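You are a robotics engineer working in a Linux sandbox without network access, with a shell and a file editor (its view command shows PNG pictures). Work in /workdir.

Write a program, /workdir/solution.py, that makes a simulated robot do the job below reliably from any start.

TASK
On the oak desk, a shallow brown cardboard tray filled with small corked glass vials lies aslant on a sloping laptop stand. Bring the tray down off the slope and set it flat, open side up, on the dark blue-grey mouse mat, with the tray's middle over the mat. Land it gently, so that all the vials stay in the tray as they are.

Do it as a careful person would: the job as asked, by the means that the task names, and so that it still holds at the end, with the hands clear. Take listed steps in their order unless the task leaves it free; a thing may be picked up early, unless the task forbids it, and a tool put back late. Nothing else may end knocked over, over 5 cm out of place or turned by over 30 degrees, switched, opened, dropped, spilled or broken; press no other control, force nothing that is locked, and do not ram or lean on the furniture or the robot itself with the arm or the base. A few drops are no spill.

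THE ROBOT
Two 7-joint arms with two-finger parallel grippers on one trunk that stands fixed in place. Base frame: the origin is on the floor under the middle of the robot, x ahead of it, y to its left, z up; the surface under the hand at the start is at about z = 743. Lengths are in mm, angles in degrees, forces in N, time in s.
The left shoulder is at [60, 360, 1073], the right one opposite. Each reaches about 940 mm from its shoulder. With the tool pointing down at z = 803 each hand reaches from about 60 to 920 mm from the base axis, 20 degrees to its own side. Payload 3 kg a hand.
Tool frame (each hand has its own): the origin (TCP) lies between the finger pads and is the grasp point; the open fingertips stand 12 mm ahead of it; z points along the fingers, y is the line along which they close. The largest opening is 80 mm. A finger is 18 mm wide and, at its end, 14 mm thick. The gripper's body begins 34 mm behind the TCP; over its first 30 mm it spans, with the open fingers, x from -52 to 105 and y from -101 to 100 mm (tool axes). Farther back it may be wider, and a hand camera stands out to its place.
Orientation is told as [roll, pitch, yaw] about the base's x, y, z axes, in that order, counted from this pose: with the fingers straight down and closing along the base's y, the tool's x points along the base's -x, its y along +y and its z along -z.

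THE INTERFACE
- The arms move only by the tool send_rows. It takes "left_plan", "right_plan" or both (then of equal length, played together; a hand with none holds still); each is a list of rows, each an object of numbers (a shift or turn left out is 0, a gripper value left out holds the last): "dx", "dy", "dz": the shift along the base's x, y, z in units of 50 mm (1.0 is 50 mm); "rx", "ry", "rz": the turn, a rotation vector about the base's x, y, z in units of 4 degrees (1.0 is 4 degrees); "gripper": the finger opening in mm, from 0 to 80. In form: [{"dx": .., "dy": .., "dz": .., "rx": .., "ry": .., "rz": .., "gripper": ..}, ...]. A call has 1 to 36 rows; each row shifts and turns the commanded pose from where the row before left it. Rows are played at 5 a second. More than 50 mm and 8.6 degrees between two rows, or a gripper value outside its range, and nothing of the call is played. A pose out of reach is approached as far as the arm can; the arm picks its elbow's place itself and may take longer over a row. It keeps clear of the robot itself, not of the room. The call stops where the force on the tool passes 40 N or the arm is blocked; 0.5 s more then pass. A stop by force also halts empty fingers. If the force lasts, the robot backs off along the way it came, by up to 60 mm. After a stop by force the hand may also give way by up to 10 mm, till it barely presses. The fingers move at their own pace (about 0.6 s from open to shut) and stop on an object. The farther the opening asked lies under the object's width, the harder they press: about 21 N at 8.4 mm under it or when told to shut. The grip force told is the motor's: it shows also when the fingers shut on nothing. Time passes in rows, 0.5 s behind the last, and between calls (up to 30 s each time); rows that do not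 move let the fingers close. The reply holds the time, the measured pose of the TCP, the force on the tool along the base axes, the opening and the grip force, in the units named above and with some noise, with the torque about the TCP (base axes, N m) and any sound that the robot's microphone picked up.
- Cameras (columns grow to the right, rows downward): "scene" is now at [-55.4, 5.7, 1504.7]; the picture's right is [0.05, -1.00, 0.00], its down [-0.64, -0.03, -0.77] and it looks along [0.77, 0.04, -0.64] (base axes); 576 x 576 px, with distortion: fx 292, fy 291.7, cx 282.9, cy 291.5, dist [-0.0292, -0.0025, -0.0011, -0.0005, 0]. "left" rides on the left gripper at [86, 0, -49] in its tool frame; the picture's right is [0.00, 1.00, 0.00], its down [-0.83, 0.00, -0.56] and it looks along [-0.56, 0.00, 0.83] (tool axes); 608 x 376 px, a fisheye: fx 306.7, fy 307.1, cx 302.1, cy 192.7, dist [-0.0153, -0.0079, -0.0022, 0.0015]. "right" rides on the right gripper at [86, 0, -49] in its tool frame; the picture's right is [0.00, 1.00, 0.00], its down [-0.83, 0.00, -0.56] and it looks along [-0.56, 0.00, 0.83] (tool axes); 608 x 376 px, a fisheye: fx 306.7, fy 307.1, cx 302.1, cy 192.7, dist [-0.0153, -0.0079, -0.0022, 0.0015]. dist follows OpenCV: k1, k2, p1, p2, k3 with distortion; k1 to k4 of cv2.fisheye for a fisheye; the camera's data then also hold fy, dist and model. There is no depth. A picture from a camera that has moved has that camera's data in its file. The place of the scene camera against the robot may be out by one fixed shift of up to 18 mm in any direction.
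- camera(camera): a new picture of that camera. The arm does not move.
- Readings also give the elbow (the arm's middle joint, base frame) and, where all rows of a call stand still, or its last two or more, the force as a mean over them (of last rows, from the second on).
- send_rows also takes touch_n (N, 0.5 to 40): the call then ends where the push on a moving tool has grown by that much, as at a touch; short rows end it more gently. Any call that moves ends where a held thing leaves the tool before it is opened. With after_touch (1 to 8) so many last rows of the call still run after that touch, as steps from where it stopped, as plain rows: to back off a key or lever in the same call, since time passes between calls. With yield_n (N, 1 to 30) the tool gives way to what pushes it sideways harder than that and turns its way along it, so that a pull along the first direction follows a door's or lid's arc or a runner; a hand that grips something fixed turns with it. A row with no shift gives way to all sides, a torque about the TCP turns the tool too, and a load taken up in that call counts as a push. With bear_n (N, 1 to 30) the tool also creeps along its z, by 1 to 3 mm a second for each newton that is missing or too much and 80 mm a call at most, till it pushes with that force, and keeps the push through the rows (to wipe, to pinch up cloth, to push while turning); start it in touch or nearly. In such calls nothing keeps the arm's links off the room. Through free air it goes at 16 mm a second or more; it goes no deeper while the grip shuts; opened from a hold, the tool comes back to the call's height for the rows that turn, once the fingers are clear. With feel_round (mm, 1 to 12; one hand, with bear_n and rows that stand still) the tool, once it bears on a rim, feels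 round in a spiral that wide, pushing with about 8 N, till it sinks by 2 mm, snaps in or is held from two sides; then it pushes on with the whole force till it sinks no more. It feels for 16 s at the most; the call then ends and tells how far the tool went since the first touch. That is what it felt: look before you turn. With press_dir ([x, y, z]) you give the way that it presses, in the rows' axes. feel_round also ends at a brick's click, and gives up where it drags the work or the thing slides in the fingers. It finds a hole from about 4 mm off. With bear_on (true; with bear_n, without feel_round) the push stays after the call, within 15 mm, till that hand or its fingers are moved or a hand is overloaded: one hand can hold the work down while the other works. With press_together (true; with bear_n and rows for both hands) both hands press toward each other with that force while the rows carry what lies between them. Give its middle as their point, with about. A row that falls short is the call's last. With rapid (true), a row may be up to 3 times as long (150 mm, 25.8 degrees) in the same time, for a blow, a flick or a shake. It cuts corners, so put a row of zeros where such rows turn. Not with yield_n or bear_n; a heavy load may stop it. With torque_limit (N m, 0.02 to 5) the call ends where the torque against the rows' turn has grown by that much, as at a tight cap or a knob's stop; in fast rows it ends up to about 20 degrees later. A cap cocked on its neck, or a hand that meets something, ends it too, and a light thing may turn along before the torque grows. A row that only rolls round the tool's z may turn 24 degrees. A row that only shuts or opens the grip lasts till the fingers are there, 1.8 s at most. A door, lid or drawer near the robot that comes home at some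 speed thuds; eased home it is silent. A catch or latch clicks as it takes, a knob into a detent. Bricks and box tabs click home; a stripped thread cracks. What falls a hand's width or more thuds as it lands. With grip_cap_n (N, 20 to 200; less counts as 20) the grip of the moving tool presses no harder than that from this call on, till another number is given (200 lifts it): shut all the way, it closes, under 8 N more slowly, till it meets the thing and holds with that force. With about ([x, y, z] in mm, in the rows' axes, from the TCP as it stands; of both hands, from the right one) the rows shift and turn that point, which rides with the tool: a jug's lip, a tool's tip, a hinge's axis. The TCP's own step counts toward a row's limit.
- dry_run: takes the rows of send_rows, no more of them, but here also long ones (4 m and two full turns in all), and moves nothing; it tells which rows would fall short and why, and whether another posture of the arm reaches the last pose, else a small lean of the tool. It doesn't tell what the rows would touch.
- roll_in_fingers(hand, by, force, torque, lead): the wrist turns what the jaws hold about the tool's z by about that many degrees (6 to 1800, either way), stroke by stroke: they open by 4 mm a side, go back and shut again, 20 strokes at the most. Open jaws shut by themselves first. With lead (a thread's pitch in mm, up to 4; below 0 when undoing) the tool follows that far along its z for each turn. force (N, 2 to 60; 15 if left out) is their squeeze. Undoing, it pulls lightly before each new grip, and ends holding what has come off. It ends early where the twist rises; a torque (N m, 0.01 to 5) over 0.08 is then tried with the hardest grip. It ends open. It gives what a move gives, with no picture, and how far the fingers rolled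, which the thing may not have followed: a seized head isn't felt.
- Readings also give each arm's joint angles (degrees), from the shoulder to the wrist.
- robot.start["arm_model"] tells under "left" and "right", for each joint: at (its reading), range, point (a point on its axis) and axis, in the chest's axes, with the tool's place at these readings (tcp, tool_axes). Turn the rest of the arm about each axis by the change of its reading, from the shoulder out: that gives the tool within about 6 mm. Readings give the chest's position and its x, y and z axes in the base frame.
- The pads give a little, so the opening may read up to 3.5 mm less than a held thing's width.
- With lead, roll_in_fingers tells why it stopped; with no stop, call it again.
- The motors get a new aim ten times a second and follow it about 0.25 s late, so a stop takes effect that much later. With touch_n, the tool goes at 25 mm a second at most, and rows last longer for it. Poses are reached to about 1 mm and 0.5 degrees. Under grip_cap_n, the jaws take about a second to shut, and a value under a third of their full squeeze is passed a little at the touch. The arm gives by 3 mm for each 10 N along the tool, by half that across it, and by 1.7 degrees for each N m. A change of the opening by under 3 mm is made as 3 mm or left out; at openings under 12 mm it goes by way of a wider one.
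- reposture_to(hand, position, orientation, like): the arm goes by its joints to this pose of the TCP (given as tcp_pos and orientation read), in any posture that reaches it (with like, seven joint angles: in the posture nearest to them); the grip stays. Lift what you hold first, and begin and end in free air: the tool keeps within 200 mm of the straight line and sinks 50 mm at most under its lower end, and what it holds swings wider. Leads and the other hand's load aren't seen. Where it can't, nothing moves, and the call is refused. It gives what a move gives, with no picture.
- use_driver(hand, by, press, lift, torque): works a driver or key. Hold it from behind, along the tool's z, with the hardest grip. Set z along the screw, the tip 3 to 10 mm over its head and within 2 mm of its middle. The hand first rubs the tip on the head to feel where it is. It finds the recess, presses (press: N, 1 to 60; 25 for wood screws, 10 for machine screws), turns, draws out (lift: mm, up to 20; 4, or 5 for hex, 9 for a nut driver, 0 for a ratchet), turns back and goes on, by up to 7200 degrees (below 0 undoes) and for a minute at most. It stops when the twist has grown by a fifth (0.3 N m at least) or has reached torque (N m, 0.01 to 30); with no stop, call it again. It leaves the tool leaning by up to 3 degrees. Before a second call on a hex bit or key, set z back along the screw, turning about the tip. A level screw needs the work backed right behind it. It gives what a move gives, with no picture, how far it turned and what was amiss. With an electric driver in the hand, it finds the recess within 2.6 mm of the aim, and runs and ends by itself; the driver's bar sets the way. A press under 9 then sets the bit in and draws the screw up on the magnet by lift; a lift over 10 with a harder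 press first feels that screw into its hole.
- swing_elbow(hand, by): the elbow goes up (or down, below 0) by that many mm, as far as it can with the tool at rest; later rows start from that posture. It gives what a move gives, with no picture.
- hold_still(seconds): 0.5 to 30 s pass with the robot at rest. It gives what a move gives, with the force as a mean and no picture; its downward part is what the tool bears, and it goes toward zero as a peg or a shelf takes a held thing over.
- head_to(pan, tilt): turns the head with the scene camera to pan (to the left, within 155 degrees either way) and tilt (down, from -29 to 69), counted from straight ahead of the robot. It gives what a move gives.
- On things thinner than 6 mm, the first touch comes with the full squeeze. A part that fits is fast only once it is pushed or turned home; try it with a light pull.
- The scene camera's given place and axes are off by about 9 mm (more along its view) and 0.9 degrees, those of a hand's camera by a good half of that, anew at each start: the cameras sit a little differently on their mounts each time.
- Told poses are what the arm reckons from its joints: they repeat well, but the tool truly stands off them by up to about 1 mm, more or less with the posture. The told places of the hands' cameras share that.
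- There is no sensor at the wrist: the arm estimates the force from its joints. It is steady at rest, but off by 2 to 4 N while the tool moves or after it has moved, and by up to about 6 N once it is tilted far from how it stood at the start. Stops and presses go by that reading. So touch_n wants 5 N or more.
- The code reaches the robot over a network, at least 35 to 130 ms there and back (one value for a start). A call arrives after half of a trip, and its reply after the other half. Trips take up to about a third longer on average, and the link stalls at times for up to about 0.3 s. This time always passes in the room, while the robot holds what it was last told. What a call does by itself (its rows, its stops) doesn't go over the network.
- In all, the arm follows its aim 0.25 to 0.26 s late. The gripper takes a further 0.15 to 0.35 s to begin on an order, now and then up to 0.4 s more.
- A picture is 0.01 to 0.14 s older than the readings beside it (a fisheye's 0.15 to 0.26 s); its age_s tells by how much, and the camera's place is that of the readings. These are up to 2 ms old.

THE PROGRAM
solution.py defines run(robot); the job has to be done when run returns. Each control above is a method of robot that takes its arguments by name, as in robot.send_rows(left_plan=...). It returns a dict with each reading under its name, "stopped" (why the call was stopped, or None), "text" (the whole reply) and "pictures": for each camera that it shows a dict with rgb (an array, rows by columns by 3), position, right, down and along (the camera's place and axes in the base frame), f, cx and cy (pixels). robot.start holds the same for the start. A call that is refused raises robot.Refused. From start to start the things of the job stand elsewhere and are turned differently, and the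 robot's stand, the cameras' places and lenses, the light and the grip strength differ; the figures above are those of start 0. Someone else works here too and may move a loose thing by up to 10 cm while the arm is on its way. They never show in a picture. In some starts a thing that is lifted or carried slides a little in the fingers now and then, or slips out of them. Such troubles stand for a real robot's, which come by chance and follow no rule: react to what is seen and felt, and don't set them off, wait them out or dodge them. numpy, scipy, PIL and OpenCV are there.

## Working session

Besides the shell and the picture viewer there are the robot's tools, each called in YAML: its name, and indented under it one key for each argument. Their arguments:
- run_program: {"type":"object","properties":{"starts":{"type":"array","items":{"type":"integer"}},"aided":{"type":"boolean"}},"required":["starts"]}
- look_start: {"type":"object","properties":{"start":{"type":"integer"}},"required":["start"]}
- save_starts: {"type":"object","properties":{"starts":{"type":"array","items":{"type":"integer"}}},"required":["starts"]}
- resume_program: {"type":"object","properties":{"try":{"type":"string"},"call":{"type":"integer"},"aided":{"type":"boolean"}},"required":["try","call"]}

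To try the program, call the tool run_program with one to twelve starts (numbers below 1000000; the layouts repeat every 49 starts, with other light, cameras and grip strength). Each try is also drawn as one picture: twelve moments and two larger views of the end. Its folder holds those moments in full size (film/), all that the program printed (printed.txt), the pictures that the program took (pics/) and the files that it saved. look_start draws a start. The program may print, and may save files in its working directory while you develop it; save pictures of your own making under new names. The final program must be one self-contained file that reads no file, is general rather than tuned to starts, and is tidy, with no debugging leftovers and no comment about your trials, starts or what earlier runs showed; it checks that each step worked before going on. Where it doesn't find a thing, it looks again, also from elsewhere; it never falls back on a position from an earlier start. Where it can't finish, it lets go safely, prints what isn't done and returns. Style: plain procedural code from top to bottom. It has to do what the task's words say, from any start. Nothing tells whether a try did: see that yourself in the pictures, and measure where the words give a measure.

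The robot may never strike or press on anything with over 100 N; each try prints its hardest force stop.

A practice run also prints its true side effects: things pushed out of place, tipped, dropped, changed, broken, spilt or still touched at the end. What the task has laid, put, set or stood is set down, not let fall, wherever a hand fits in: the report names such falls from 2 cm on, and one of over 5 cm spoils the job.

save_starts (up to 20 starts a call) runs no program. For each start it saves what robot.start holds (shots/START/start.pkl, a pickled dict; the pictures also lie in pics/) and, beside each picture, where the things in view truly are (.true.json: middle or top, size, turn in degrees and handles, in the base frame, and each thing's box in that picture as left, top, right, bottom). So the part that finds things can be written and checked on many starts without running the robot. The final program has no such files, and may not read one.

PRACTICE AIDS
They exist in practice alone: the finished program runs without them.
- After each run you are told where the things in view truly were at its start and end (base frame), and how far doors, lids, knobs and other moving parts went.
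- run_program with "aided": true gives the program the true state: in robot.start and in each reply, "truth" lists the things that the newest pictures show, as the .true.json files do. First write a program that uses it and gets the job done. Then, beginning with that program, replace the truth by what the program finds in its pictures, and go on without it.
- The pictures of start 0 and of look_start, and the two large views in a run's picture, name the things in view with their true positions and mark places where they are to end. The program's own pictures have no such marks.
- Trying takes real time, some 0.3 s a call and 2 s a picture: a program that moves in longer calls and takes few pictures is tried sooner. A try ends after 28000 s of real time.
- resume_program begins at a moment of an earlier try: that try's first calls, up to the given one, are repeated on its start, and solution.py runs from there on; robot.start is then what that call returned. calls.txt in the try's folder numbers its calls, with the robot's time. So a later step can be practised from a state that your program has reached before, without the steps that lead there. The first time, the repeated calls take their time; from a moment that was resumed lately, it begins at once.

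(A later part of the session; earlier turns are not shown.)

```bash
cd /workdir && cat main.py
```

```text
"""Carry the tray of vials from the laptop stand to the mouse mat, with both hands.

The tray and the mat are found by fitting their edges in the scene and hand
cameras. The right hand pinches the wall that faces the mat, the left hand the
low wall; where one of them cannot reach, the other first draws the tray nearer.

Tray frame: origin in the middle of the rim, x toward the mat, y up the slope.
"""
import cv2
import numpy as np
from scipy.linalg import block_diag
from scipy.ndimage import gaussian_filter1d
from scipy.spatial.transform import Rotation

HANDS = ('left', 'right')
UP = np.array([0., 0., 1.])
TOOL_DOWN = np.diag([-1., 1., -1.])
PARK = {'left': np.array([330., 430., 1280.]), 'right': np.array([330., -430., 1280.])}
HAND_CAMERA = np.array([86., 0., -49.])
NEAR_REACH, FAR_REACH = 240, 697    # shoulder to wrist
ROBOT_FRONT = 156                   # x of the front edge of the robot's own table
BITE = 10.                          # the TCP grips this far below the rim
ATTEMPTS = 8
GAP = {'side': 14, 'low': 22}       # finger opening on the way over a wall; vials lie nearer the side

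# All that the pictures tell is one vector: tray pose (place, slope, roll, yaw) and size,
# mat pose (place, yaw) and size, how each camera sits on its mount (shift, turn), and the walls' thickness.
TRAY, SIZE, MAT_SIZE, WALL = slice(0, 6), slice(6, 9), slice(13, 15), 33
MOUNT = {'scene': slice(15, 21), 'left': slice(21, 27), 'right': slice(27, 33)}
NOMINAL = np.r_[np.zeros(6), 330, 420, 40, 0, 0, 745, 0, 270, 300, np.zeros(18), 4]
SPREAD = np.r_[25, 25, 12, 1.5, 1.5, 3, 16, 20, 2.5, 20, 20, 8, 3, 6, 6,
               10, 12, 14, .6, .6, .6, [.5, .7, 1.2, .35, .35, .35] * 2, .3]
LIES = ((10, 128), (0, 40))         # slope and rim height on the stand, and on the desk
GLANCES = ((0, 0, 200), (15, -6, 120), (-15, -6, 280))  # head's pan and tilt, hand cameras' stand-off
OFFSETS = np.arange(-48, 48.1, .5)  # pixels searched across an edge
CONTRAST = .04                      # change of log colour per pixel at a faint edge

now = {}      # latest readings
world = {}    # 'x': the vector above, 'cov': its covariance; more in look
holding = {}  # hand: its grip on the tray
missed = []   # grips that did not work
dice = np.random.default_rng(0)


class Trouble(Exception):
    """A step did not work."""


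# ---------------------------------------------------------------- geometry

def turn(degrees):
    return Rotation.from_rotvec(degrees, degrees=True).as_matrix()


def turn_between(start, end):
    return Rotation.from_matrix(end @ start.T).as_rotvec(degrees=True)


def euler(angles):
    return Rotation.from_euler('xyz', angles, degrees=True).as_matrix()


def tray_pose(x):
    return x[:3].copy(), euler(x[3:6])


def tool_pose(hand):
    return np.array(now[hand + '_tcp_pos'], float), euler(now[hand + '_orientation']) @ TOOL_DOWN


def rectangle(size, count=12):
    """Points round a level rectangle."""
    corners = np.array([[1, 1], [-1, 1], [-1, -1], [1, -1], [1, 1]]) * size[:2] / 2
    flat = np.vstack([np.linspace(a, b, count) for a, b in zip(corners, corners[1:])])
    return np.c_[flat, np.zeros(len(flat))]


def depth_inside(points, centre, axes, size):
    """How far each point lies inside a rectangle; below zero outside."""
    return (size[:2] / 2 - abs((points - centre) @ axes)[..., :2]).min(-1)


# ---------------------------------------------------------------- pictures

def prepare(pic, camera):
    tones = cv2.GaussianBlur(np.log(np.asarray(pic['rgb'], np.float32) + 12), (0, 0), .7)
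    pic = dict(pic, camera=camera, tones=tones, red=tones[..., 0] - tones[..., 2],
               axes=np.column_stack([pic['right'], pic['down'], pic['along']]))
    if camera in HANDS:
        pic.update(tool=tool_pose(camera), opening=now[camera + '_opening'])
    return pic


def picture(robot, camera):
    return prepare(robot.camera(camera=camera)['pictures'][camera], camera)


def camera_pose(x, pic):
    mount, axes = x[MOUNT[pic['camera']]], pic['axes']
    pivot = pic['tool'][0] if 'tool' in pic else np.array(pic['position'])
    askew = axes @ turn(mount[3:]) @ axes.T
    return pivot + askew @ (pic['position'] - pivot) + axes @ mount[:3], askew @ axes


def project(x, pic, points):
    eye, axes = camera_pose(x, pic)
    a, b, z = np.moveaxis((points - eye) @ axes, -1, 0)
    k = pic['dist']
    if pic['model'] == 'fisheye':
        r = np.hypot(a, b) + 1e-9
        angle = np.minimum(np.arctan2(r, z), 1.5)
        scale = angle * np.polyval([k[3], k[2], k[1], k[0], 1], angle ** 2) / r
        a, b = a * scale, b * scale
    else:
        u, v = (np.clip(c / np.maximum(z, 1), -1.6, 1.6) for c in (a, b))
        r = u * u + v * v
        scale = np.polyval([k[4], k[1], k[0], 1], r)
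        a = u * scale + 2 * k[2] * u * v + k[3] * (r + 2 * u * u)
        b = v * scale + 2 * k[3] * u * v + k[2] * (r + 2 * v * v)
    return np.stack([pic['f'] * a + pic['cx'], pic['fy'] * b + pic['cy']], -1)


def sample(image, pixels):
    count = pixels.size // 2
    grid = np.resize(pixels.astype(np.float32), (count // 1024 + 1, 1024, 2))
    values = cv2.remap(image, grid, None, cv2.INTER_LINEAR, borderMode=cv2.BORDER_REPLICATE)
    return values.reshape(-1, *image.shape[2:])[:count].reshape(pixels.shape[:-1] + image.shape[2:])


def in_picture(pic, pixels):
    height, width = pic['red'].shape
    u, v = pixels[..., 0], pixels[..., 1]
    inside = (u > 3) & (u < width - 4) & (v > 3) & (v < height - 4)
    if pic['model'] == 'fisheye':
        inside &= np.hypot(u - pic['cx'], v - pic['cy']) < width / 2 - 3
    return inside


def behind_fingers(x, pic, points):
    if 'tool' not in pic:
        return np.zeros(points.shape[:-1], bool)
    (tcp, axes), eye = pic['tool'], camera_pose(x, pic)[0]
    start, ray = (eye - tcp) @ axes, (points - eye) @ axes
    hit = start + ray * (9 - start[0]) / np.minimum(ray[..., :1], -1e-6)
    return (hit[..., 2] < 12) & (abs(hit[..., 1]) > pic['opening'] / 2 - 10)


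def behind_tray(x, pic, points):
    (centre, axes), eye = tray_pose(x), camera_pose(x, pic)[0]
    start, ray = (eye - centre) @ axes, (points - eye) @ axes
    hits = [start + ray * (z - start[2]) / np.minimum(ray[..., 2:], -1e-6) for z in (0, -x[8])]
    return (abs(np.array(hits)[..., :2]) < x[6:8] / 2 + 8).all(-1).any(0)


def on_fingers(pic, shifts, spots):
    """Brightness at these spots (out from the pad's face, along the finger) of both fingers, for each camera shift."""
    spots = np.array([(9, side * (pic['opening'] / 2 + y), z) for side in (1, -1) for y, z in spots])
    points = pic['tool'][0] + spots @ pic['tool'][1].T - (shifts @ pic['axes'].T)[:, None]
    return sample(pic['tones'].mean(-1), project(NOMINAL, pic, points)).reshape(len(shifts), 2, -1)


def camera_shift(pic):
    """How far a hand camera is off its place, from where it sees the white fingers and their black pads."""
    shift = np.zeros(3)
    for step, count, d in ((1.2, np.array([13, 13, 23]), 1.2), (.3, np.array([5, 5, 8]), .5)):
        along = np.linspace(-6.5 + d, 8.2 - d, 6)
        pad = [(y, z) for y in (2, 5, 9.1 - d) for z in along]
        white = [(y, z) for y in (9.1 + d, 14.2 - d) for z in along]
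        white += [(y + .62 * k, -7.3 - k) for y in (8.4 + d, 15.6 - d) for k in (1, 4, 7)]
        shifts = shift + step * (np.indices(2 * count + 1).reshape(3, -1).T - count)
        light, dark = on_fingers(pic, shifts, white), on_fingers(pic, shifts, pad)
        shift = shifts[(light.mean(2) - dark.mean(2) - 2 * light.std(2) - 2 * dark.std(2)).sum(1).argmax()]
    return shift


# ---------------------------------------------------------------- rough search

def find_rectangles(x, pic, origin, reach, yaws, slope, size, drops, slack, looks):
    """The best rectangles near origin, as (score, centre, yaw), by their edges and their filling.

    The outline is looked for at each of drops below the plane. Each of looks is an
    image and the share of the rectangle over which its mean adds to the score.
    """
    cell = 4.
    count = int((reach + max(size) * .65) / cell)
    across, along = np.meshgrid(*[cell * np.arange(-count, count + 1)] * 2)
    cells = np.rint(np.array(size) / cell).astype(int)
    found = []
    for yaw in yaws:
        axes = euler([slope, 0, yaw])
        plane = origin + across[..., None] * axes[:, 0] + along[..., None] * axes[:, 1]
        lines = [0, 0]
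        for drop in drops:
            pixels = project(x, pic, plane - drop * axes[:, 2])
            seen, tones = in_picture(pic, pixels), sample(pic['tones'], pixels)
            for i in (0, 1):
                order = 1 - 2 * i
                change = cv2.blur(np.gradient(tones, axis=1 - i) * seen[..., None], (1, 17)[::order])
                power = edge_strength(change) ** 2
                line = cv2.blur(power / (power + CONTRAST ** 2), (1, cells[1 - i] - 19)[::order])
                lines[i] = lines[i] + (line - .7 * cv2.blur(line, (11, 1)[::order])) / len(drops)
        score = sum(cv2.blur(sample(image, pixels) * seen, tuple(map(int, cells * share))) for image, share in looks)
        for i in (0, 1):
            line = cv2.dilate(lines[i], np.ones((1, 2 * int(slack / cell) + 1)[::1 - 2 * i])).clip(0) ** .5
            score = score + np.roll(line, cells[i] // 2, 1 - i) + np.roll(line, -(cells[i] // 2), 1 - i)
        best = np.unravel_index((score * (np.hypot(across, along) < reach)).argmax(), score.shape)
        found.append((score[best], plane[best], yaw))
    distinct = []
    for one in sorted(found, key=lambda f: -f[0]):
        if all(np.linalg.norm(one[1] - other[1]) > 50 or abs(one[2] - other[2]) > 9 for other in distinct):
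            distinct.append(one)
    return distinct[:3]


def mat_guesses(x, pic, origin, reach):
    """Vectors with the mat wherever a patch of its size is less red than all round it."""
    looks = [(-10 * pic['red'], .95), (10 * pic['red'], 1.3)]
    found = find_rectangles(x, pic, origin, reach, range(0, 180, 4), 0, x[MAT_SIZE], [0], 12, looks)
    return [(score, np.r_[x[:9], centre, yaw, x[13:]]) for score, centre, yaw in found]


def tray_guesses(x, pic, wood, grey):
    """Vectors with the tray wherever a brown box near the mat has spots in its middle."""
    ground = cv2.morphologyEx(pic['red'], cv2.MORPH_CLOSE, np.ones((9, 9)))
    brown = np.clip((ground - grey) / (wood - grey) * 3 - 1.2, 0, 1)
    spots = np.clip((ground - pic['red']) / (wood - grey) * 5, 0, 1) * brown
    looks = [(2 * brown, 1), (4 * spots, .6), (-3 * spots, .9)]
    eye, guesses = camera_pose(x, pic)[0], []
    for slope, height in LIES:
        origin = x[9:12] + UP * height
        for score, centre, yaw in find_rectangles(x, pic, origin, 580, range(-200, -16, 4), slope,
                                                  x[6:8], [0, x[8] - 2], 22, looks):
            centre = eye + (centre - eye) * (origin[2] - eye[2]) / (centre[2] - eye[2])
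            guesses.append((score, np.r_[centre, slope, 0, yaw, x[6:]]))
    return [guess for _, guess in sorted(guesses, key=lambda g: -g[0])]


def wood_and_grey(x, pic):
    """The redness of the desk round the mat, and of the mat."""
    ring = rectangle(x[MAT_SIZE]) @ turn(UP * x[12]).T
    outside, inside = (sample(pic['red'], project(x, pic, x[9:12] + ring * k)) for k in (1.3, .6))
    return float(np.percentile(outside, 65)), float(np.median(inside))


def clutter_behind_mat(x, pic):
    """Points of the desk behind the mat where something dark stands."""
    across, along = np.meshgrid(np.arange(-240, 101, 5.), np.arange(120, 400, 5.))
    points = x[9:12] + np.dstack([across, along, 0 * along]) @ turn(UP * x[5]).T
    light = sample(pic['tones'][..., 0], project(x, pic, points))
    dark = (light < cv2.morphologyEx(light, cv2.MORPH_CLOSE, np.ones((35, 35))) - .45) & ~behind_tray(x, pic, points)
    dark &= depth_inside(points, x[9:12], turn(UP * x[12]), x[MAT_SIZE]) < -12
    return points[cv2.morphologyEx(dark.astype(np.uint8), cv2.MORPH_OPEN, np.ones((2, 2))) > 0]


# ---------------------------------------------------------------- edge fit

def edge_strength(change):
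    """Size of a change of log colour; a change of hue counts more than one of light."""
    a, b, c = np.moveaxis(change, -1, 0)
    return np.sqrt(np.maximum(5 * (a * a + b * b + c * c) / 3 - 4 * ((a + b + c) / 3) ** 2, 0))


def model_edges(x, pic, thing):
    """Edges that face the camera, as (side, start, end, sign of the step in light going out).

    A point is three shares of the thing's size and an offset in wall thicknesses.
    """
    centre, axes = tray_pose(x)
    eye = (camera_pose(x, pic)[0] - centre) @ axes
    edges = []
    for side, out in enumerate(np.array([[1., 0, 0], [0, 1, 0], [-1, 0, 0], [0, -1, 0]])):
        lines = [(0, 0, 1)]
        if thing == 'tray':
            beyond = eye @ out - abs(out) @ x[SIZE] / 2
            lines = [(0, 0, 0), (1, 0, int('tool' in pic))]
            lines += [(0, 1, 0)] * int(beyond > .12 * eye[2])
            lines += [(1, 1, -1)] * int(beyond < -x[WALL] - .12 * eye[2])
        for inset, low, sign in lines:
            start, end = (np.r_[out / 2 + k * np.cross(UP, out) - UP * low, inset * (UP * low - out)]
                          for k in (-.48, .48))
            edges.append((side, start, end, sign))
    return edges


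def model_points(x, thing, marks):
    if thing == 'mat':
        return x[9:12] + marks[..., :3] * [x[13], x[14], 0] @ turn(UP * x[12]).T
    centre, axes = tray_pose(x)
    return centre + (marks[..., :3] * x[SIZE] + marks[..., 3:] * x[WALL]) @ axes.T


def edge_pieces(x, pic, thing):
    """Cut the edges in view into pieces: for each its side, how it moves with x, and the edges across it."""
    marks, sides, signs = [], [], []
    share = np.linspace(0, 1, 150)
    for side, start, end, sign in model_edges(x, pic, thing):
        points = model_points(x, thing, start + share[:, None] * (end - start))
        pixels = project(x, pic, points)
        seen = in_picture(pic, pixels) & ~behind_fingers(x, pic, points)
        if thing == 'mat':
            seen &= ~behind_tray(x, pic, points)
        run = np.r_[0, np.cumsum(np.linalg.norm(np.diff(pixels, axis=0), axis=1) * seen[1:] * seen[:-1])]
        count = int(run[-1] / (40 if 'tool' in pic else 24) + .5)
        at = np.interp(np.linspace(0, run[-1], 12 * count + 2)[1:-1], run, share)
        marks += list((start + at[:, None] * (end - start)).reshape(count, 12, 6))
        sides += [side] * count
        signs += [sign] * count
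    if not marks:
        return np.zeros(0), np.zeros((0, len(x))), np.zeros((0, len(OFFSETS)))
    marks = np.array(marks)
    pixels, *nudged = [project(y, pic, model_points(y, thing, marks)) for y in [x, *(x + .01 * np.eye(len(x)))]]
    normals = np.gradient(pixels, axis=1)[..., ::-1] * [-1, 1]
    normals /= np.linalg.norm(normals, axis=-1, keepdims=True)
    slopes = ((np.array(nudged) - pixels) * normals).sum(-1).mean(-1).T / .01
    grid = pixels[:, :, None] + normals[:, :, None] * OFFSETS[:, None]
< truncated lines 317-460 >
...lows."""
    legs, count = {}, 1
    for hand, (goal, goal_axes) in goals.items():
        tcp, axes = tool_pose(hand)
        spin = heading(robot, hand, goal, goal_axes)[0] - heading(robot, hand, tcp, axes)[0]
        lean = turn_between(turn(UP * spin) @ axes, goal_axes)
        legs[hand] = tcp, axes, goal - tcp, spin, lean
        count = max(count, np.linalg.norm(goal - tcp) / pace, (abs(spin) + np.linalg.norm(lean)) / 5.3)
    play(robot, {hand: [(tcp + shift * u, turn(lean * u) @ turn(UP * spin * u) @ axes) for u in eased(count)]
                 for hand, (tcp, axes, shift, spin, lean) in legs.items()}, **options)


def park(robot, hands):
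    move(robot, {hand: (PARK[hand], TOOL_DOWN) for hand in hands}, opening=80)


def view_pose(robot, hand, target, back):
    """A pose above the desk from which the hand's camera looks at target."""
    foot = shoulder(robot, hand) * [1, 1, 0]
    way = target * [1, 1, 0] - foot
    far = np.linalg.norm(way)
    way /= far
    eye = foot + way * np.clip(far - back, 330, 620) + UP * (NOMINAL[11] + 440)
    lean = np.degrees(np.arctan2((target - eye) @ way, eye[2] - target[2])) - 30
    axes = turn(np.cross(way, UP) * lean) @ turn(UP * np.degrees(np.arctan2(way[1], way[0]))) @ TOOL_DOWN
    return eye - axes @ HAND_CAMERA, axes


def has_wall(hand):
    return 2 < now[hand + '_opening'] < 7 and now[hand + '_grasp_force'] > 8


def carry(robot, shift, spin=np.zeros(3), pace=12, **options):
    """Shift the held tray, and turn it about its middle."""
    centre, axes = tray_pose(world['x'])
    count = np.clip(max(np.linalg.norm(shift) / pace, np.linalg.norm(spin) / 1.2), 2, 34)
    before = {hand: tool_pose(hand) for hand in holding}
    try:
        play(robot, {hand: [(centre + shift * u + turn(spin * u) @ (tcp - centre), turn(spin * u) @ tool)
                            for u in eased(count)] for hand, (tcp, tool) in before.items()}, **options)
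    finally:
        turned = turn(np.mean([turn_between(before[h][1], tool_pose(h)[1]) for h in before], 0))
        centre = np.mean([tool_pose(h)[0] + turned @ (centre - before[h][0]) for h in before], 0)
        world['x'][TRAY] = np.r_[centre, Rotation.from_matrix(turned @ axes).as_euler('xyz', degrees=True)]
    if not all(map(has_wall, holding)):
        raise Trouble('the tray slipped from a hand')


# ---------------------------------------------------------------- planning

def grip_pose(tray, grip):
    """Tool pose for a grip: the wall, the place along it, and the way along it that the camera stands."""
    (centre, axes), (wall, at, way), half = tray, grip, (world['x'][SIZE] - world['x'][WALL]) / 2
    if wall == 'side':
        spot, run = [half[0], at, -BITE], axes[:, 1] * way
    else:
        spot, run = [at, -half[1], -BITE], axes[:, 0] * way
    return centre + axes @ spot, np.column_stack([run, np.cross(run, axes[:, 2]), -axes[:, 2]])


def grips_for(robot, hand):
    """The grips for carrying, best first: near the ends of the walls there are no vials and the load is balanced."""
    x = world['x']
    if hand == 'right':
        return [('side', at, 1) for at in np.arange(x[7] / 2 - 80, 25, -10)]
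    twist = heading(robot, hand, *grip_pose((x[9:12], tray_pose(x)[1]), ('low', 0, 1)))
    start = heading(robot, hand, *grip_pose(tray_pose(x), ('low', 0, 1)))
    way = 1 if max(twist[1], start[1]) < 152 and abs(twist[0] - start[0]) < 90 else -1
    return [('low', at, way) for at in np.arange(80 - 30 * way - x[6] / 2, -15, 15)]


def in_reach(robot, hand, tray, grips, spare=0):
    return [grip for grip in grips
            if NEAR_REACH < stretch(robot, hand, *grip_pose(tray, grip)) < FAR_REACH - spare]


def pull_for(robot, hand):
    """The shortest pull along the stand that gives this hand a good grip; the far edge stays on the stand."""
    centre, axes = tray_pose(world['x'])
    way = axes[:, 0] - axes[:, 1] * (.16 if hand == 'left' else 0)
    most = world['x'][6] / 2 + 80 - (centre - world['start'][:3]) @ axes[:, 0]
    for far in np.linspace(0, max(most, 0), 25):
        if in_reach(robot, hand, (centre + way * far, axes), grips_for(robot, hand)[:2], spare=10):
            break
    return way * far


def landing(robot):
    """Middle of the rim and spin of the tray for a landing near the mat's middle, in reach and clear of all else."""
    x = world['x']
    (centre, axes), size = tray_pose(x), x[SIZE]
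    desk, clutter = turn(UP * world['start'][5]), world['clutter']
    stand = world['start'][:3] + rectangle(size - [50, 60, 0]) @ desk.T
    things = np.vstack([stand, clutter])
    held = [(hand, (tool_pose(hand)[0] - centre) @ axes, axes.T @ tool_pose(hand)[1]) for hand in holding]
    options = []
    for spin in range(-30, 31, 5):
        sloping, level = turn(UP * spin) @ axes, turn(UP * (x[5] + spin))
        for offset in np.indices((21, 21)).reshape(2, -1).T * 10 - 100:
            goal = x[9:12] + desk @ [*offset, size[2]]
            faults = [40 - depth_inside(goal, x[9:12], turn(UP * x[12]), x[MAT_SIZE]),
                      depth_inside(things, goal, level, size).max(initial=-99) + 18,
                      ROBOT_FRONT + 18 - (goal[0] - abs(level[0, :2]) @ size[:2] / 2)]
            for hand, spot, tool in held:
                camera = goal + level @ (spot + tool @ HAND_CAMERA)
                faults.append(45 - np.linalg.norm((clutter - camera)[:, :2], axis=1).min(initial=99))
                for middle, lie in ((goal, level), (above(goal), sloping)):
                    far = stretch(robot, hand, middle + lie @ spot, lie @ tool)
                    twist = heading(robot, hand, middle + lie @ spot, lie @ tool)[1]
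                    faults += [NEAR_REACH - far, far - FAR_REACH, 3 * (twist - 157)]
            options.append((np.hypot(*offset) + 1.2 * abs(spin) + 8 * max(0, *faults), goal, spin))
    return min(options, key=lambda option: option[0])[1:]


def above(goal):
    """The point over goal in the plane of the tray's rim."""
    centre, axes = tray_pose(world['x'])
    return goal + UP * ((centre - goal) @ axes[:, 2]) / axes[2, 2]


# ---------------------------------------------------------------- steps of the job

def look(robot, back):
    """Find the mat and the tray in the scene picture, then look closer with each hand. Tells whether it worked.

    The first look also notes where the tray started, and so its stand, and what else is on the desk.
    """
    scene = picture(robot, 'scene')
    if 'start' in world:
        x, colours = np.r_[NOMINAL[:9], world['x'][9:15], NOMINAL[15:]], world['colours']
    else:
        score, x = mat_guesses(NOMINAL, scene, np.array([600, 0, NOMINAL[11]]), 550)[0]
        if score < 4.5:
            return False
        colours = wood_and_grey(x, scene)
    guesses, pics = tray_guesses(x, scene, *colours)[:4], [scene]
    if 'start' in world:
        guesses.append(world['x'].copy())
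    for hand in HANDS:
        move(robot, {hand: view_pose(robot, hand, guesses[0][:3], back)})
        pics.append(picture(robot, hand))
        park(robot, [hand])
        shift = camera_shift(pics[-1])
        for guess in guesses:
            guess[MOUNT[hand]] = np.r_[shift, 0, 0, 0]
    x, cov, matches = max((fit(guess, np.diag(SPREAD ** 2), pics) for guess in guesses),
                          key=lambda result: quality(result[2]['tray']))
    if min(quality([sides]) for sides in matches['tray'][1:]) < .5:
        return False
    world.update(x=x, cov=cov)
    if 'start' not in world:
        world.update(start=x.copy(), colours=colours, clutter=clutter_behind_mat(x, scene))
    return True


def survey(robot):
    park(robot, HANDS)
    pan, tilt = robot.start['head pan, tilt']
    for left, down, back in GLANCES:
        now.update(robot.head_to(pan=pan + left, tilt=tilt + down))
        if look(robot, back):
            return
    raise Trouble('the tray and the mat were not both found')


def pinch(robot, hand):
    """Close the fingers bit by bit and softly, so as not to jolt the vials; only then squeeze."""
    openings = [*np.arange(5, now[hand + '_opening'] - 3.4, 3.5)[::-1], 0]
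    robot.send_rows(**{hand + '_plan': [{'gripper': float(opening)} for opening in openings]}, grip_cap_n=20)
    now.update(robot.send_rows(**{hand + '_plan': [{'gripper': 0}]}, grip_cap_n=50))


def take(robot, hand, grips, doubt):
    """Pinch a wall with the first of these grips that is in reach, after a look from beside it and one from above."""
    grips = sorted(grips, key=lambda g: sum(g[0] == m[0] and abs(g[1] - m[1]) < 15 for m in missed))
    pics, cov = [], world['cov']
    for height, aside, opening in ((140, 75, 80), (45, 0, GAP[grips[0][0]])):
        grips = in_reach(robot, hand, tray_pose(world['x']), grips)
        if not grips:
            raise Trouble('the tray is out of reach of the %s hand' % hand)
        tcp, axes = grip_pose(tray_pose(world['x']), grips[0])
        spots = [tcp + axes @ [0, y, -height] for y in (aside, -aside)]
        spot = min(spots, key=lambda spot: abs(stretch(robot, hand, spot, axes) - 400))
        move(robot, {hand: (spot, axes)}, opening=opening)
        pics.append(picture(robot, hand))
        world['cov'] = cov
        if not track(pics, 4 * doubt, .8 * doubt):
            raise Trouble('the tray is not where it was')
    missed.append(grips[0])
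    move(robot, {hand: grip_pose(tray_pose(world['x']), grips[0])}, pace=6, touch_n=8)
    pinch(robot, hand)
    if not has_wall(hand):
        raise Trouble('the %s hand did not get the wall' % hand)
    holding[hand] = missed.pop()


def let_go(robot, hands):
    """Open just enough, draw the fingers straight up out of the tray, and start for home."""
    now.update(robot.send_rows(**{hand + '_plan': [{'gripper': max(GAP['side'], min(now[hand + '_opening'], 80))}]
                                  for hand in hands}))
    centre, tray = tray_pose(world['x'])
    goals = {}
    for hand in hands:
        holding.pop(hand, None)
        tcp, axes = tool_pose(hand)
        goals[hand] = tcp - axes[:, 2] * np.clip(50 - (tcp - centre) @ tray[:, 2], 0, 70), axes
    move(robot, goals, pace=12)
    move(robot, {hand: (tcp + (PARK[hand] - tcp) / 4, axes) for hand, (tcp, axes) in goals.items()})


def pull(robot, other):
    """Draw the tray along the stand if the other hand needs that, rising slightly so as not to bear on the stand."""
    tray, shift = tray_pose(world['x']), pull_for(robot, other)
    if np.linalg.norm(shift) > 5 and not in_reach(robot, other, tray, grips_for(robot, other)[:4], spare=4):
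        carry(robot, shift + tray[1][:, 2] * np.linalg.norm(shift) / 60, pace=5)


def take_with_both_hands(robot, doubt):
    if 'right' not in holding:
        grips = grips_for(robot, 'right')
        if not holding and not in_reach(robot, 'right', tray_pose(world['x']), grips, spare=4):
            take(robot, 'left', [('side', grips[0][1] - far, -1) for far in range(185, 260, 10)], 1)
        if holding:
            pull(robot, 'right')
        take(robot, 'right', grips, doubt if holding else 1)
    if 'left' in holding and holding['left'][0] == 'side':
        let_go(robot, ['left'])
    if 'left' not in holding:
        pull(robot, 'left')
        take(robot, 'left', grips_for(robot, 'left'), doubt)


def feel_down(robot, most):
    """Lower each holding hand in small steps until the tray bears it; the wrists tilt along with the tray."""
    free = {hand: now[hand + '_ft_force'][2] for hand in holding}
    axes = tray_pose(world['x'])[1]
    apart = (tool_pose('right')[0] - tool_pose('left')[0]) @ axes[:, 1]
    for _ in range(int(most / 1.5)):
        drops = {hand: 1.5 * (now[hand + '_ft_force'][2] - free[hand] < 6) for hand in holding}
        if not any(drops.values()):
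            return
        tilt = np.degrees((drops['left'] - drops['right']) / apart) if len(drops) == 2 else 0
        poses = {hand: tool_pose(hand) for hand in holding}
        play(robot, {hand: [(tcp, tool), (tcp - UP * drops[hand], turn(axes[:, 0] * tilt) @ tool)]
                     for hand, (tcp, tool) in poses.items()})
    raise Trouble('the tray did not touch down')


def bring_to_mat(robot):
    """Lift the tray, carry it over the mat and land it low edge first, so that it never tips the other way."""
    track_mat([picture(robot, 'scene'), picture(robot, 'right')])
    carry(robot, UP * 28)
    for _ in range(3):
        goal, spin = landing(robot)
        mat = world['x'][9:12].copy()
        carry(robot, above(goal) - world['x'][:3], UP * spin)
        pics = [picture(robot, camera) for camera in ('scene', 'right', 'left')]
        track(pics[1:], 4, 1.5)
        track_mat(pics[:2])
        if np.linalg.norm(world['x'][9:12] - mat) < 15:
            break
    centre, axes = tray_pose(world['x'])
    slope, _, yaw = world['x'][3:6]
    carry(robot, goal + UP * 18 - centre, turn_between(axes, euler([np.clip(slope, 0, 2.5), 0, yaw])), pace=7)
    feel_down(robot, 50)
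    world['x'][2:5] = goal[2], 0, 0
    let_go(robot, HANDS)
    pics = [picture(robot, hand) for hand in HANDS]
    park(robot, HANDS)
    if not track(pics, 4, 1.5):
        raise Trouble('the tray is not where it was set down')
    track_mat([picture(robot, 'scene'), pics[1]])


def is_on_mat():
    x = world['x']
    return (np.hypot(*x[3:5]) < 3 and abs(x[2] - x[8] - x[11]) < 12
            and depth_inside(x[:3], x[9:12], turn(UP * x[12]), x[MAT_SIZE]) > 15)


def back_off(robot):
    """Lift every hand clear that is down at the tray without holding it."""
    idle = [hand for hand in HANDS if not (hand in holding and has_wall(hand))]
    low = [hand for hand in idle if hand in holding or tool_pose(hand)[0][2] < world['x'][2] + 100]
    if low:
        let_go(robot, low)


def put_down(robot):
    """Set the tray back on its stand, or on the desk if it is already below the stand's top, and let go."""
    centre = tray_pose(world['x'])[0]
    if centre[2] > world['start'][2] - 30:
        carry(robot, world['start'][:3] + UP * 10 - centre)
    feel_down(robot, 130)
    let_go(robot, list(holding))


def run(robot):
    now.update(robot.start)
    failures = 0
    for attempt in range(ATTEMPTS + 1):
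        try:
            if 'x' in world:
                back_off(robot)
            if holding and (failures > 2 or attempt >= ATTEMPTS - 1):
                put_down(robot)
            if attempt >= ATTEMPTS - 1:
                break
            if not holding:
                failures = 0
                survey(robot)
            if holding or not is_on_mat():
                take_with_both_hands(robot, doubt=2 + 2 * failures)
                bring_to_mat(robot)
            if is_on_mat():
                print('The tray lies flat on the mouse mat.')
                return
        except (Trouble, robot.Refused) as trouble:
            print('Trouble:', trouble)
            failures += 1
    print('Not done: the tray is not flat on the mouse mat.')
```

```bash
cd /workdir && cat runs/023_start224/dev.txt | cut -c1-260; cat runs/023_start224/printed.txt; ls runs/023_start224; cat dv.py; cat dev_tail.py
```

```text
look t29 True  68/64/51 52/27/17 66/64/51 42/26/18
track t35  g w4.25 q0.62 sides [[0.7, 0.7, '-', '-']] tilt [10.4  0.1]
track t37  g w4.18 q0.68 sides [[0.7, 0.7, '-', '-'], [0.7, '-', '-', '-']] tilt [10.2  0.1]
take t44 left ['side', -62, -1] o3.8/32 F[ 1.2 -0.2 -0.3]
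pull_for t44 113.0
track t56  g w4.18 q0.48 sides [[0.5, 0.5, 0.4, 0.5]] tilt [10.3 -0.2]
!! t56 the tray is not where it was ['<module>', 'run', 'run', 'take_with_both_hands', 'take'] "t: 56.5\nleft_tcp_pos: [597.8, 171.4, 853.8]\nleft_orientation: [-0.1, -10.3, -45.5]\nleft_ft_force: [-1.0, 0.2, -0.3]\nleft_mean force: [-0.95, 0.09, -0.32]\nleft_
! take t56 the tray is not where it was [['0.48']]
pull_for t56 0.0
track t58  g w4.18 q0.46 sides [[0.5, 0.5, 0.4, 0.5]] tilt [10.3 -0.2]
!! t58 the tray is not where it was ['<module>', 'run', 'run', 'take_with_both_hands', 'take'] "t: 58.0\nleft_tcp_pos: [597.8, 171.4, 853.8]\nleft_orientation: [-0.1, -10.3, -45.5]\nleft_ft_force: [-1.1, 0.2, -0.2]\nleft_mean force: [-0.98, 0.11, -0.2]\nleft_w
! take t58 the tray is not where it was [['0.46']]
pull_for t58 0.0
track t60  g w4.18 q0.48 sides [[0.5, 0.6, '-', 0.5]] tilt [10.3 -0.2]
!! t60 the tray is not where it was ['<module>', 'run', 'run', 'take_with_both_hands', 'take'] "t: 59.6\nleft_tcp_pos: [597.8, 171.3, 853.8]\nleft_orientation: [-0.1, -10.3, -45.5]\nleft_ft_force: [-0.5, 0.5, -0.3]\nleft_mean force: [-0.51, 0.57, -0.18]\nleft_
! take t60 the tray is not where it was [['0.48']]
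feel_down t72 [(74.8, 5, 117)]
look t108 True  67/66/53 50/27/26 38/21/20 43/26/25 72/66/53
track t115  g w4.31 q0.61 sides [[0.6, 0.8, '-', '-']] tilt [10.5 -0.2]
track t117  g w4.15 q0.67 sides [[0.6, 0.7, '-', '-'], [0.8, '-', '-', '-']] tilt [10.2 -0.3]
take t125 left ['side', -62, -1] o3.8/31 F[ 0.3 -0.2  1.9]
pull_for t125 114.0
track t137  g w4.11 q0.50 sides [[0.5, 0.6, 0.5, 0.5]] tilt [11.2 -0.6]
track t139  g w4.18 q0.55 sides [[0.5, 0.6, 0.6, 0.5], [0.8, 0.5, '-', '-']] tilt [10.8 -0.5]
take t146 right ['side', 122, 1] o3.8/31 F[0.5 0.2 1.4]
pull_for t152 0.0
track t157  g w3.94 q0.73 sides [['-', '-', 0.7, 0.8]] tilt [10.6 -1.3]
track t159  g w3.80 q0.73 sides [['-', '-', 0.7, 0.7], ['-', '-', 0.7, 0.8]] tilt [10.4 -0.4]
take t166 left ['low', -118, 1] o3.8/31 F[-0.9 -1.2  2.8]
track_mat t166  [17, 17, 11, 17, 17]
landing t170 [0. 0.] spin 0
track t177  g w3.74 q0.65 sides [[0.5, 0.6, '-', '-'], ['-', '-', '-', 0.8]] tilt [ 9.8 -1.1]
track_mat t177  [2, 3, 2, 1, 1]
feel_down t202 [(2.2, 6, 134), (0.9, 9, 144)]
track t214  g w3.93 q0.73 sides [['-', '-', 0.8, 0.8], [0.7, 0.8, 0.5, '-']] tilt [ 0.2 -0.9]
track_mat t214  [0, 0, 0, 0, 0]
Trouble: the tray is not where it was
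Trouble: the tray is not where it was
Trouble: the tray is not where it was
The tray lies flat on the mouse mat.
calls.txt
dev.txt
film
film.png
log.pkl
pics
printed.txt
solution.py
import sys,pickle,glob,time; sys.path.insert(0,'/workdir')
import main; from main import *
from PIL import Image
cv2.setNumThreads(1)
np.set_printoptions(precision=1,suppress=True,linewidth=200)
def prep(p):
    c=p.get('cam',p.get('camera')); q=prepare(p,'scene'); q['camera']=c; return q
def log(r):
    L=pickle.load(open('/workdir/runs/'+r+'/log.pkl','rb'))
    return [prep(p) for p in L if 'rgb' in p]
def from_truth(tr,x=None):
    tr={t['name']:t for t in tr}; x=NOMINAL.copy() if x is None else x.copy(); t=tr['cardboard tray']; m=tr.get('mouse mat')
    x[3:6]=10.2 if t['tilt']>5 else 0,0,t['yaw']; x[SIZE]=t['size']; x[:3]=t['centre']+euler(x[3:6])[:,2]*x[8]/2
    if m: x[9:13]=*(m['centre']+UP*1.5),m['yaw']; x[MAT_SIZE]=m['size'][:2]
    return x
def draw(x,pic,scale=2):
    im=cv2.resize((255*(pic['rgb']/255.)**.6).astype(np.uint8),None,fx=scale,fy=scale,interpolation=cv2.INTER_CUBIC)
    for t in ('tray','mat'):
        for side,a,b,sg in model_edges(x,pic,t):
            P=model_points(x,t,a+np.linspace(0,1,50)[:,None]*(b-a)); ok=in_picture(pic,project(x,pic,P))&~behind_fingers(x,pic,P)
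            if t=='mat': ok&=~behind_tray(x,pic,P)
            col=(255,255,0) if t=='mat' else [[(255,0,0),(0,255,0)],[(255,0,255),(0,255,255)]][int(a[2]<0)][int(abs(a[3:5]).sum()>0)]
            for p in project(x,pic,P)[ok]: cv2.circle(im,tuple(np.rint((p+.5)*scale-.5).astype(int).tolist()),1,col,-1)
    if 'tool' in pic:
        g=pic['opening']/2
        for s in (1,-1):
            for q in ((8.5,g+9.1,9.6),(8.5,g+9.1,-5.7),(8.5,g,9.6)):
                p=project(x,pic,pic['tool'][0]+pic['tool'][1]@(np.array(q)*[1,s,1])); cv2.circle(im,tuple(np.rint((p+.5)*scale-.5).astype(int).tolist()),3,(255,128,0),-1)
    return im
def show(ims,nc=2):
    h=max(i.shape[0] for i in ims); w=max(i.shape[1] for i in ims); W=np.zeros((h*((len(ims)+nc-1)//nc),w*nc,3),np.uint8)
    for k,i in enumerate(ims): W[h*(k//nc):h*(k//nc)+i.shape[0],w*(k%nc):w*(k%nc)+i.shape[1]]=i
    Image.fromarray(W).save('/tmp/a.png')


# ======================================================== development logging
import pickle, time, traceback
_LOG = []; _TR = {}
np.set_printoptions(precision=1, suppress=True, linewidth=200)
class _Spy:
    def __init__(s, r): s.r = r; s.start = r.start; s.Refused = r.Refused; s.note(r.start)
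    def note(s, q):
        if q.get('truth'):
            _TR['all'] = q['truth']; _TR.update({t['name']: t for t in q['truth']})
    def __getattr__(s, k):
        f = getattr(s.r, k)
        def g(*a, **kw):
            q = f(*a, **kw)
            if isinstance(q, dict): s.note(q)
            return q
        return g
def _err():
    t = _TR.get('cardboard tray'); m = _TR.get('mouse mat'); x = world['x']
    if not t: return ''
    c, T = tray_pose(x); d = (c - T[:, 2] * x[8] / 2 - t['centre']) @ T
    return 'e%s y%.0f s%s m%s' % (np.round(d).astype(int), (x[5] - t['yaw'] + 180) % 360 - 180, np.round(x[SIZE] - t['size']).astype(int), np.round(x[9:12] - m['centre'] - UP * 1.5).astype(int) if m else '')
def _true(tr):
    t = [t for t in tr if t['name'] == 'cardboard tray']
    if not t: return None
    t = t[0]; V = np.array([v['centre'] for v in tr if v['name'] == 'corked vial' and v['tilt'] < 45])
    T = euler([10.2 if t['tilt'] > 5 else 0, 0, t['yaw']])
    if len(V) > 8:
        n = np.linalg.svd(V - V.mean(0))[2][2]; n *= np.sign(n[2]); a = np.cross(T[:, 2], n); T = turn(np.degrees(a)) @ T
    return t['centre'] + T[:, 2] * t['size'][2] / 2, T, np.array(t['size'])
def _griperr(x, tcp, tr):
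    if not _true(tr): return ''
    c, T = tray_pose(x); q = (tcp - c) @ T; c0, T0, s0 = _true(tr); side = x[6] / 2 - q[0] < q[1] + x[7] / 2
    p = (c + T @ ([(x[6] - x[WALL]) / 2, q[1], 0] if side else [q[0], (x[WALL] - x[7]) / 2, 0]) - c0) @ T0
    return np.array([p[0] - s0[0] / 2 + 2 if side else -p[1] - s0[1] / 2 + 2, p[2]])
_picture = picture
def picture(robot, camera):
    p = _picture(robot, camera)
    _LOG.append(dict({k: v for k, v in p.items() if k not in ('tones', 'red')}, truth=_TR.get('all'), t=now['t'], x=world['x'].copy() if 'x' in world else None, cov=world.get('cov'), holding=dict(holding)))
    return p
_Q = []
_fit = fit
def fit(*a):
    r = _fit(*a); _Q.append(r); return r
_OUT = []
def _say(*a): _OUT.append(' '.join(map(str, a)))
def _wrap(name, after):
    f = globals()[name]
    def g(*a, **kw):
        _Q.clear()
        try: r = f(*a, **kw)
        except Trouble as e:
            _say('!', name, 't%.0f' % now['t'], e, [['%.2f' % quality([s]) for s in q[2]['tray']] for q in _Q]); raise
        _say(name, 't%.0f' % now['t'], after(r, *a)); return r
    globals()[name] = g
_wrap('look', lambda r, *a: '%s %s %s' % (r, _err() if r else '', ' '.join('/'.join('%d' % (100 * quality([s])) for s in q[2]['tray']) for q in _Q)))
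_wrap('track', lambda r, *a: '%s g%s w%.2f q%.2f sides %s tilt %s' % (_err(), _griperr(world['x'], a[0][-1]['tool'][0], _TR.get('all') or []), world['x'][WALL], quality(_Q[-1][2]['tray']), [[round(float(s.mean()), 1) if len(s) > 2 else '-' for s in p] for p in _Q[-1][2]['tray']], world['x'][3:5]))
_wrap('track_mat', lambda r, *a: '%s %s' % (_err(), [round(float(sum(s.sum() for p in q[2]['mat'] for s in p))) for q in _Q]))
_wrap('take', lambda r, robot, hand, *a: '%s %s o%.1f/%.0f F%s' % (hand, [v if isinstance(v, str) else int(v) for v in holding[hand]], now[hand + '_opening'], now[hand + '_grasp_force'], np.array(now[hand + '_ft_force'])))
_wrap('pull_for', lambda r, *a: np.linalg.norm(r).round())
_wrap('landing', lambda r, *a: '%s spin %d' % (((r[0] - world['x'][9:12]) @ turn(UP * world['start'][5]))[:2], r[1]))
_wrap('feel_down', lambda r, *a: [(round(float(now[h + '_tcp_pos'][2] - world['x'][11] - world['x'][8] + BITE), 1), round(now[h + '_ft_force'][2]), round(now[h + '_joint angles'][3])) for h in holding])
def _init(s, msg):
    Exception.__init__(s, msg)
    _say('!!', 't%.0f' % now['t'], msg[:60], [f.name for f in traceback.extract_stack()[-7:-1] if f.name != 'g'], repr(now.get('text'))[:900])
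Trouble.__init__ = _init
_run = run
def run(robot):
    spy = _Spy(robot); t = time.time(); first = dict(_TR)
    try: _run(spy)
    except Exception: _say(traceback.format_exc()); print(traceback.format_exc()[-300:])
    finally:
        _LOG.append(dict(camera='none', start={k: v for k, v in robot.start.items()}, x=world.get('x')))
        pickle.dump(_LOG, open('log.pkl', 'wb')); open('dev.txt', 'w').write('\n'.join(_OUT) + '\n')
```

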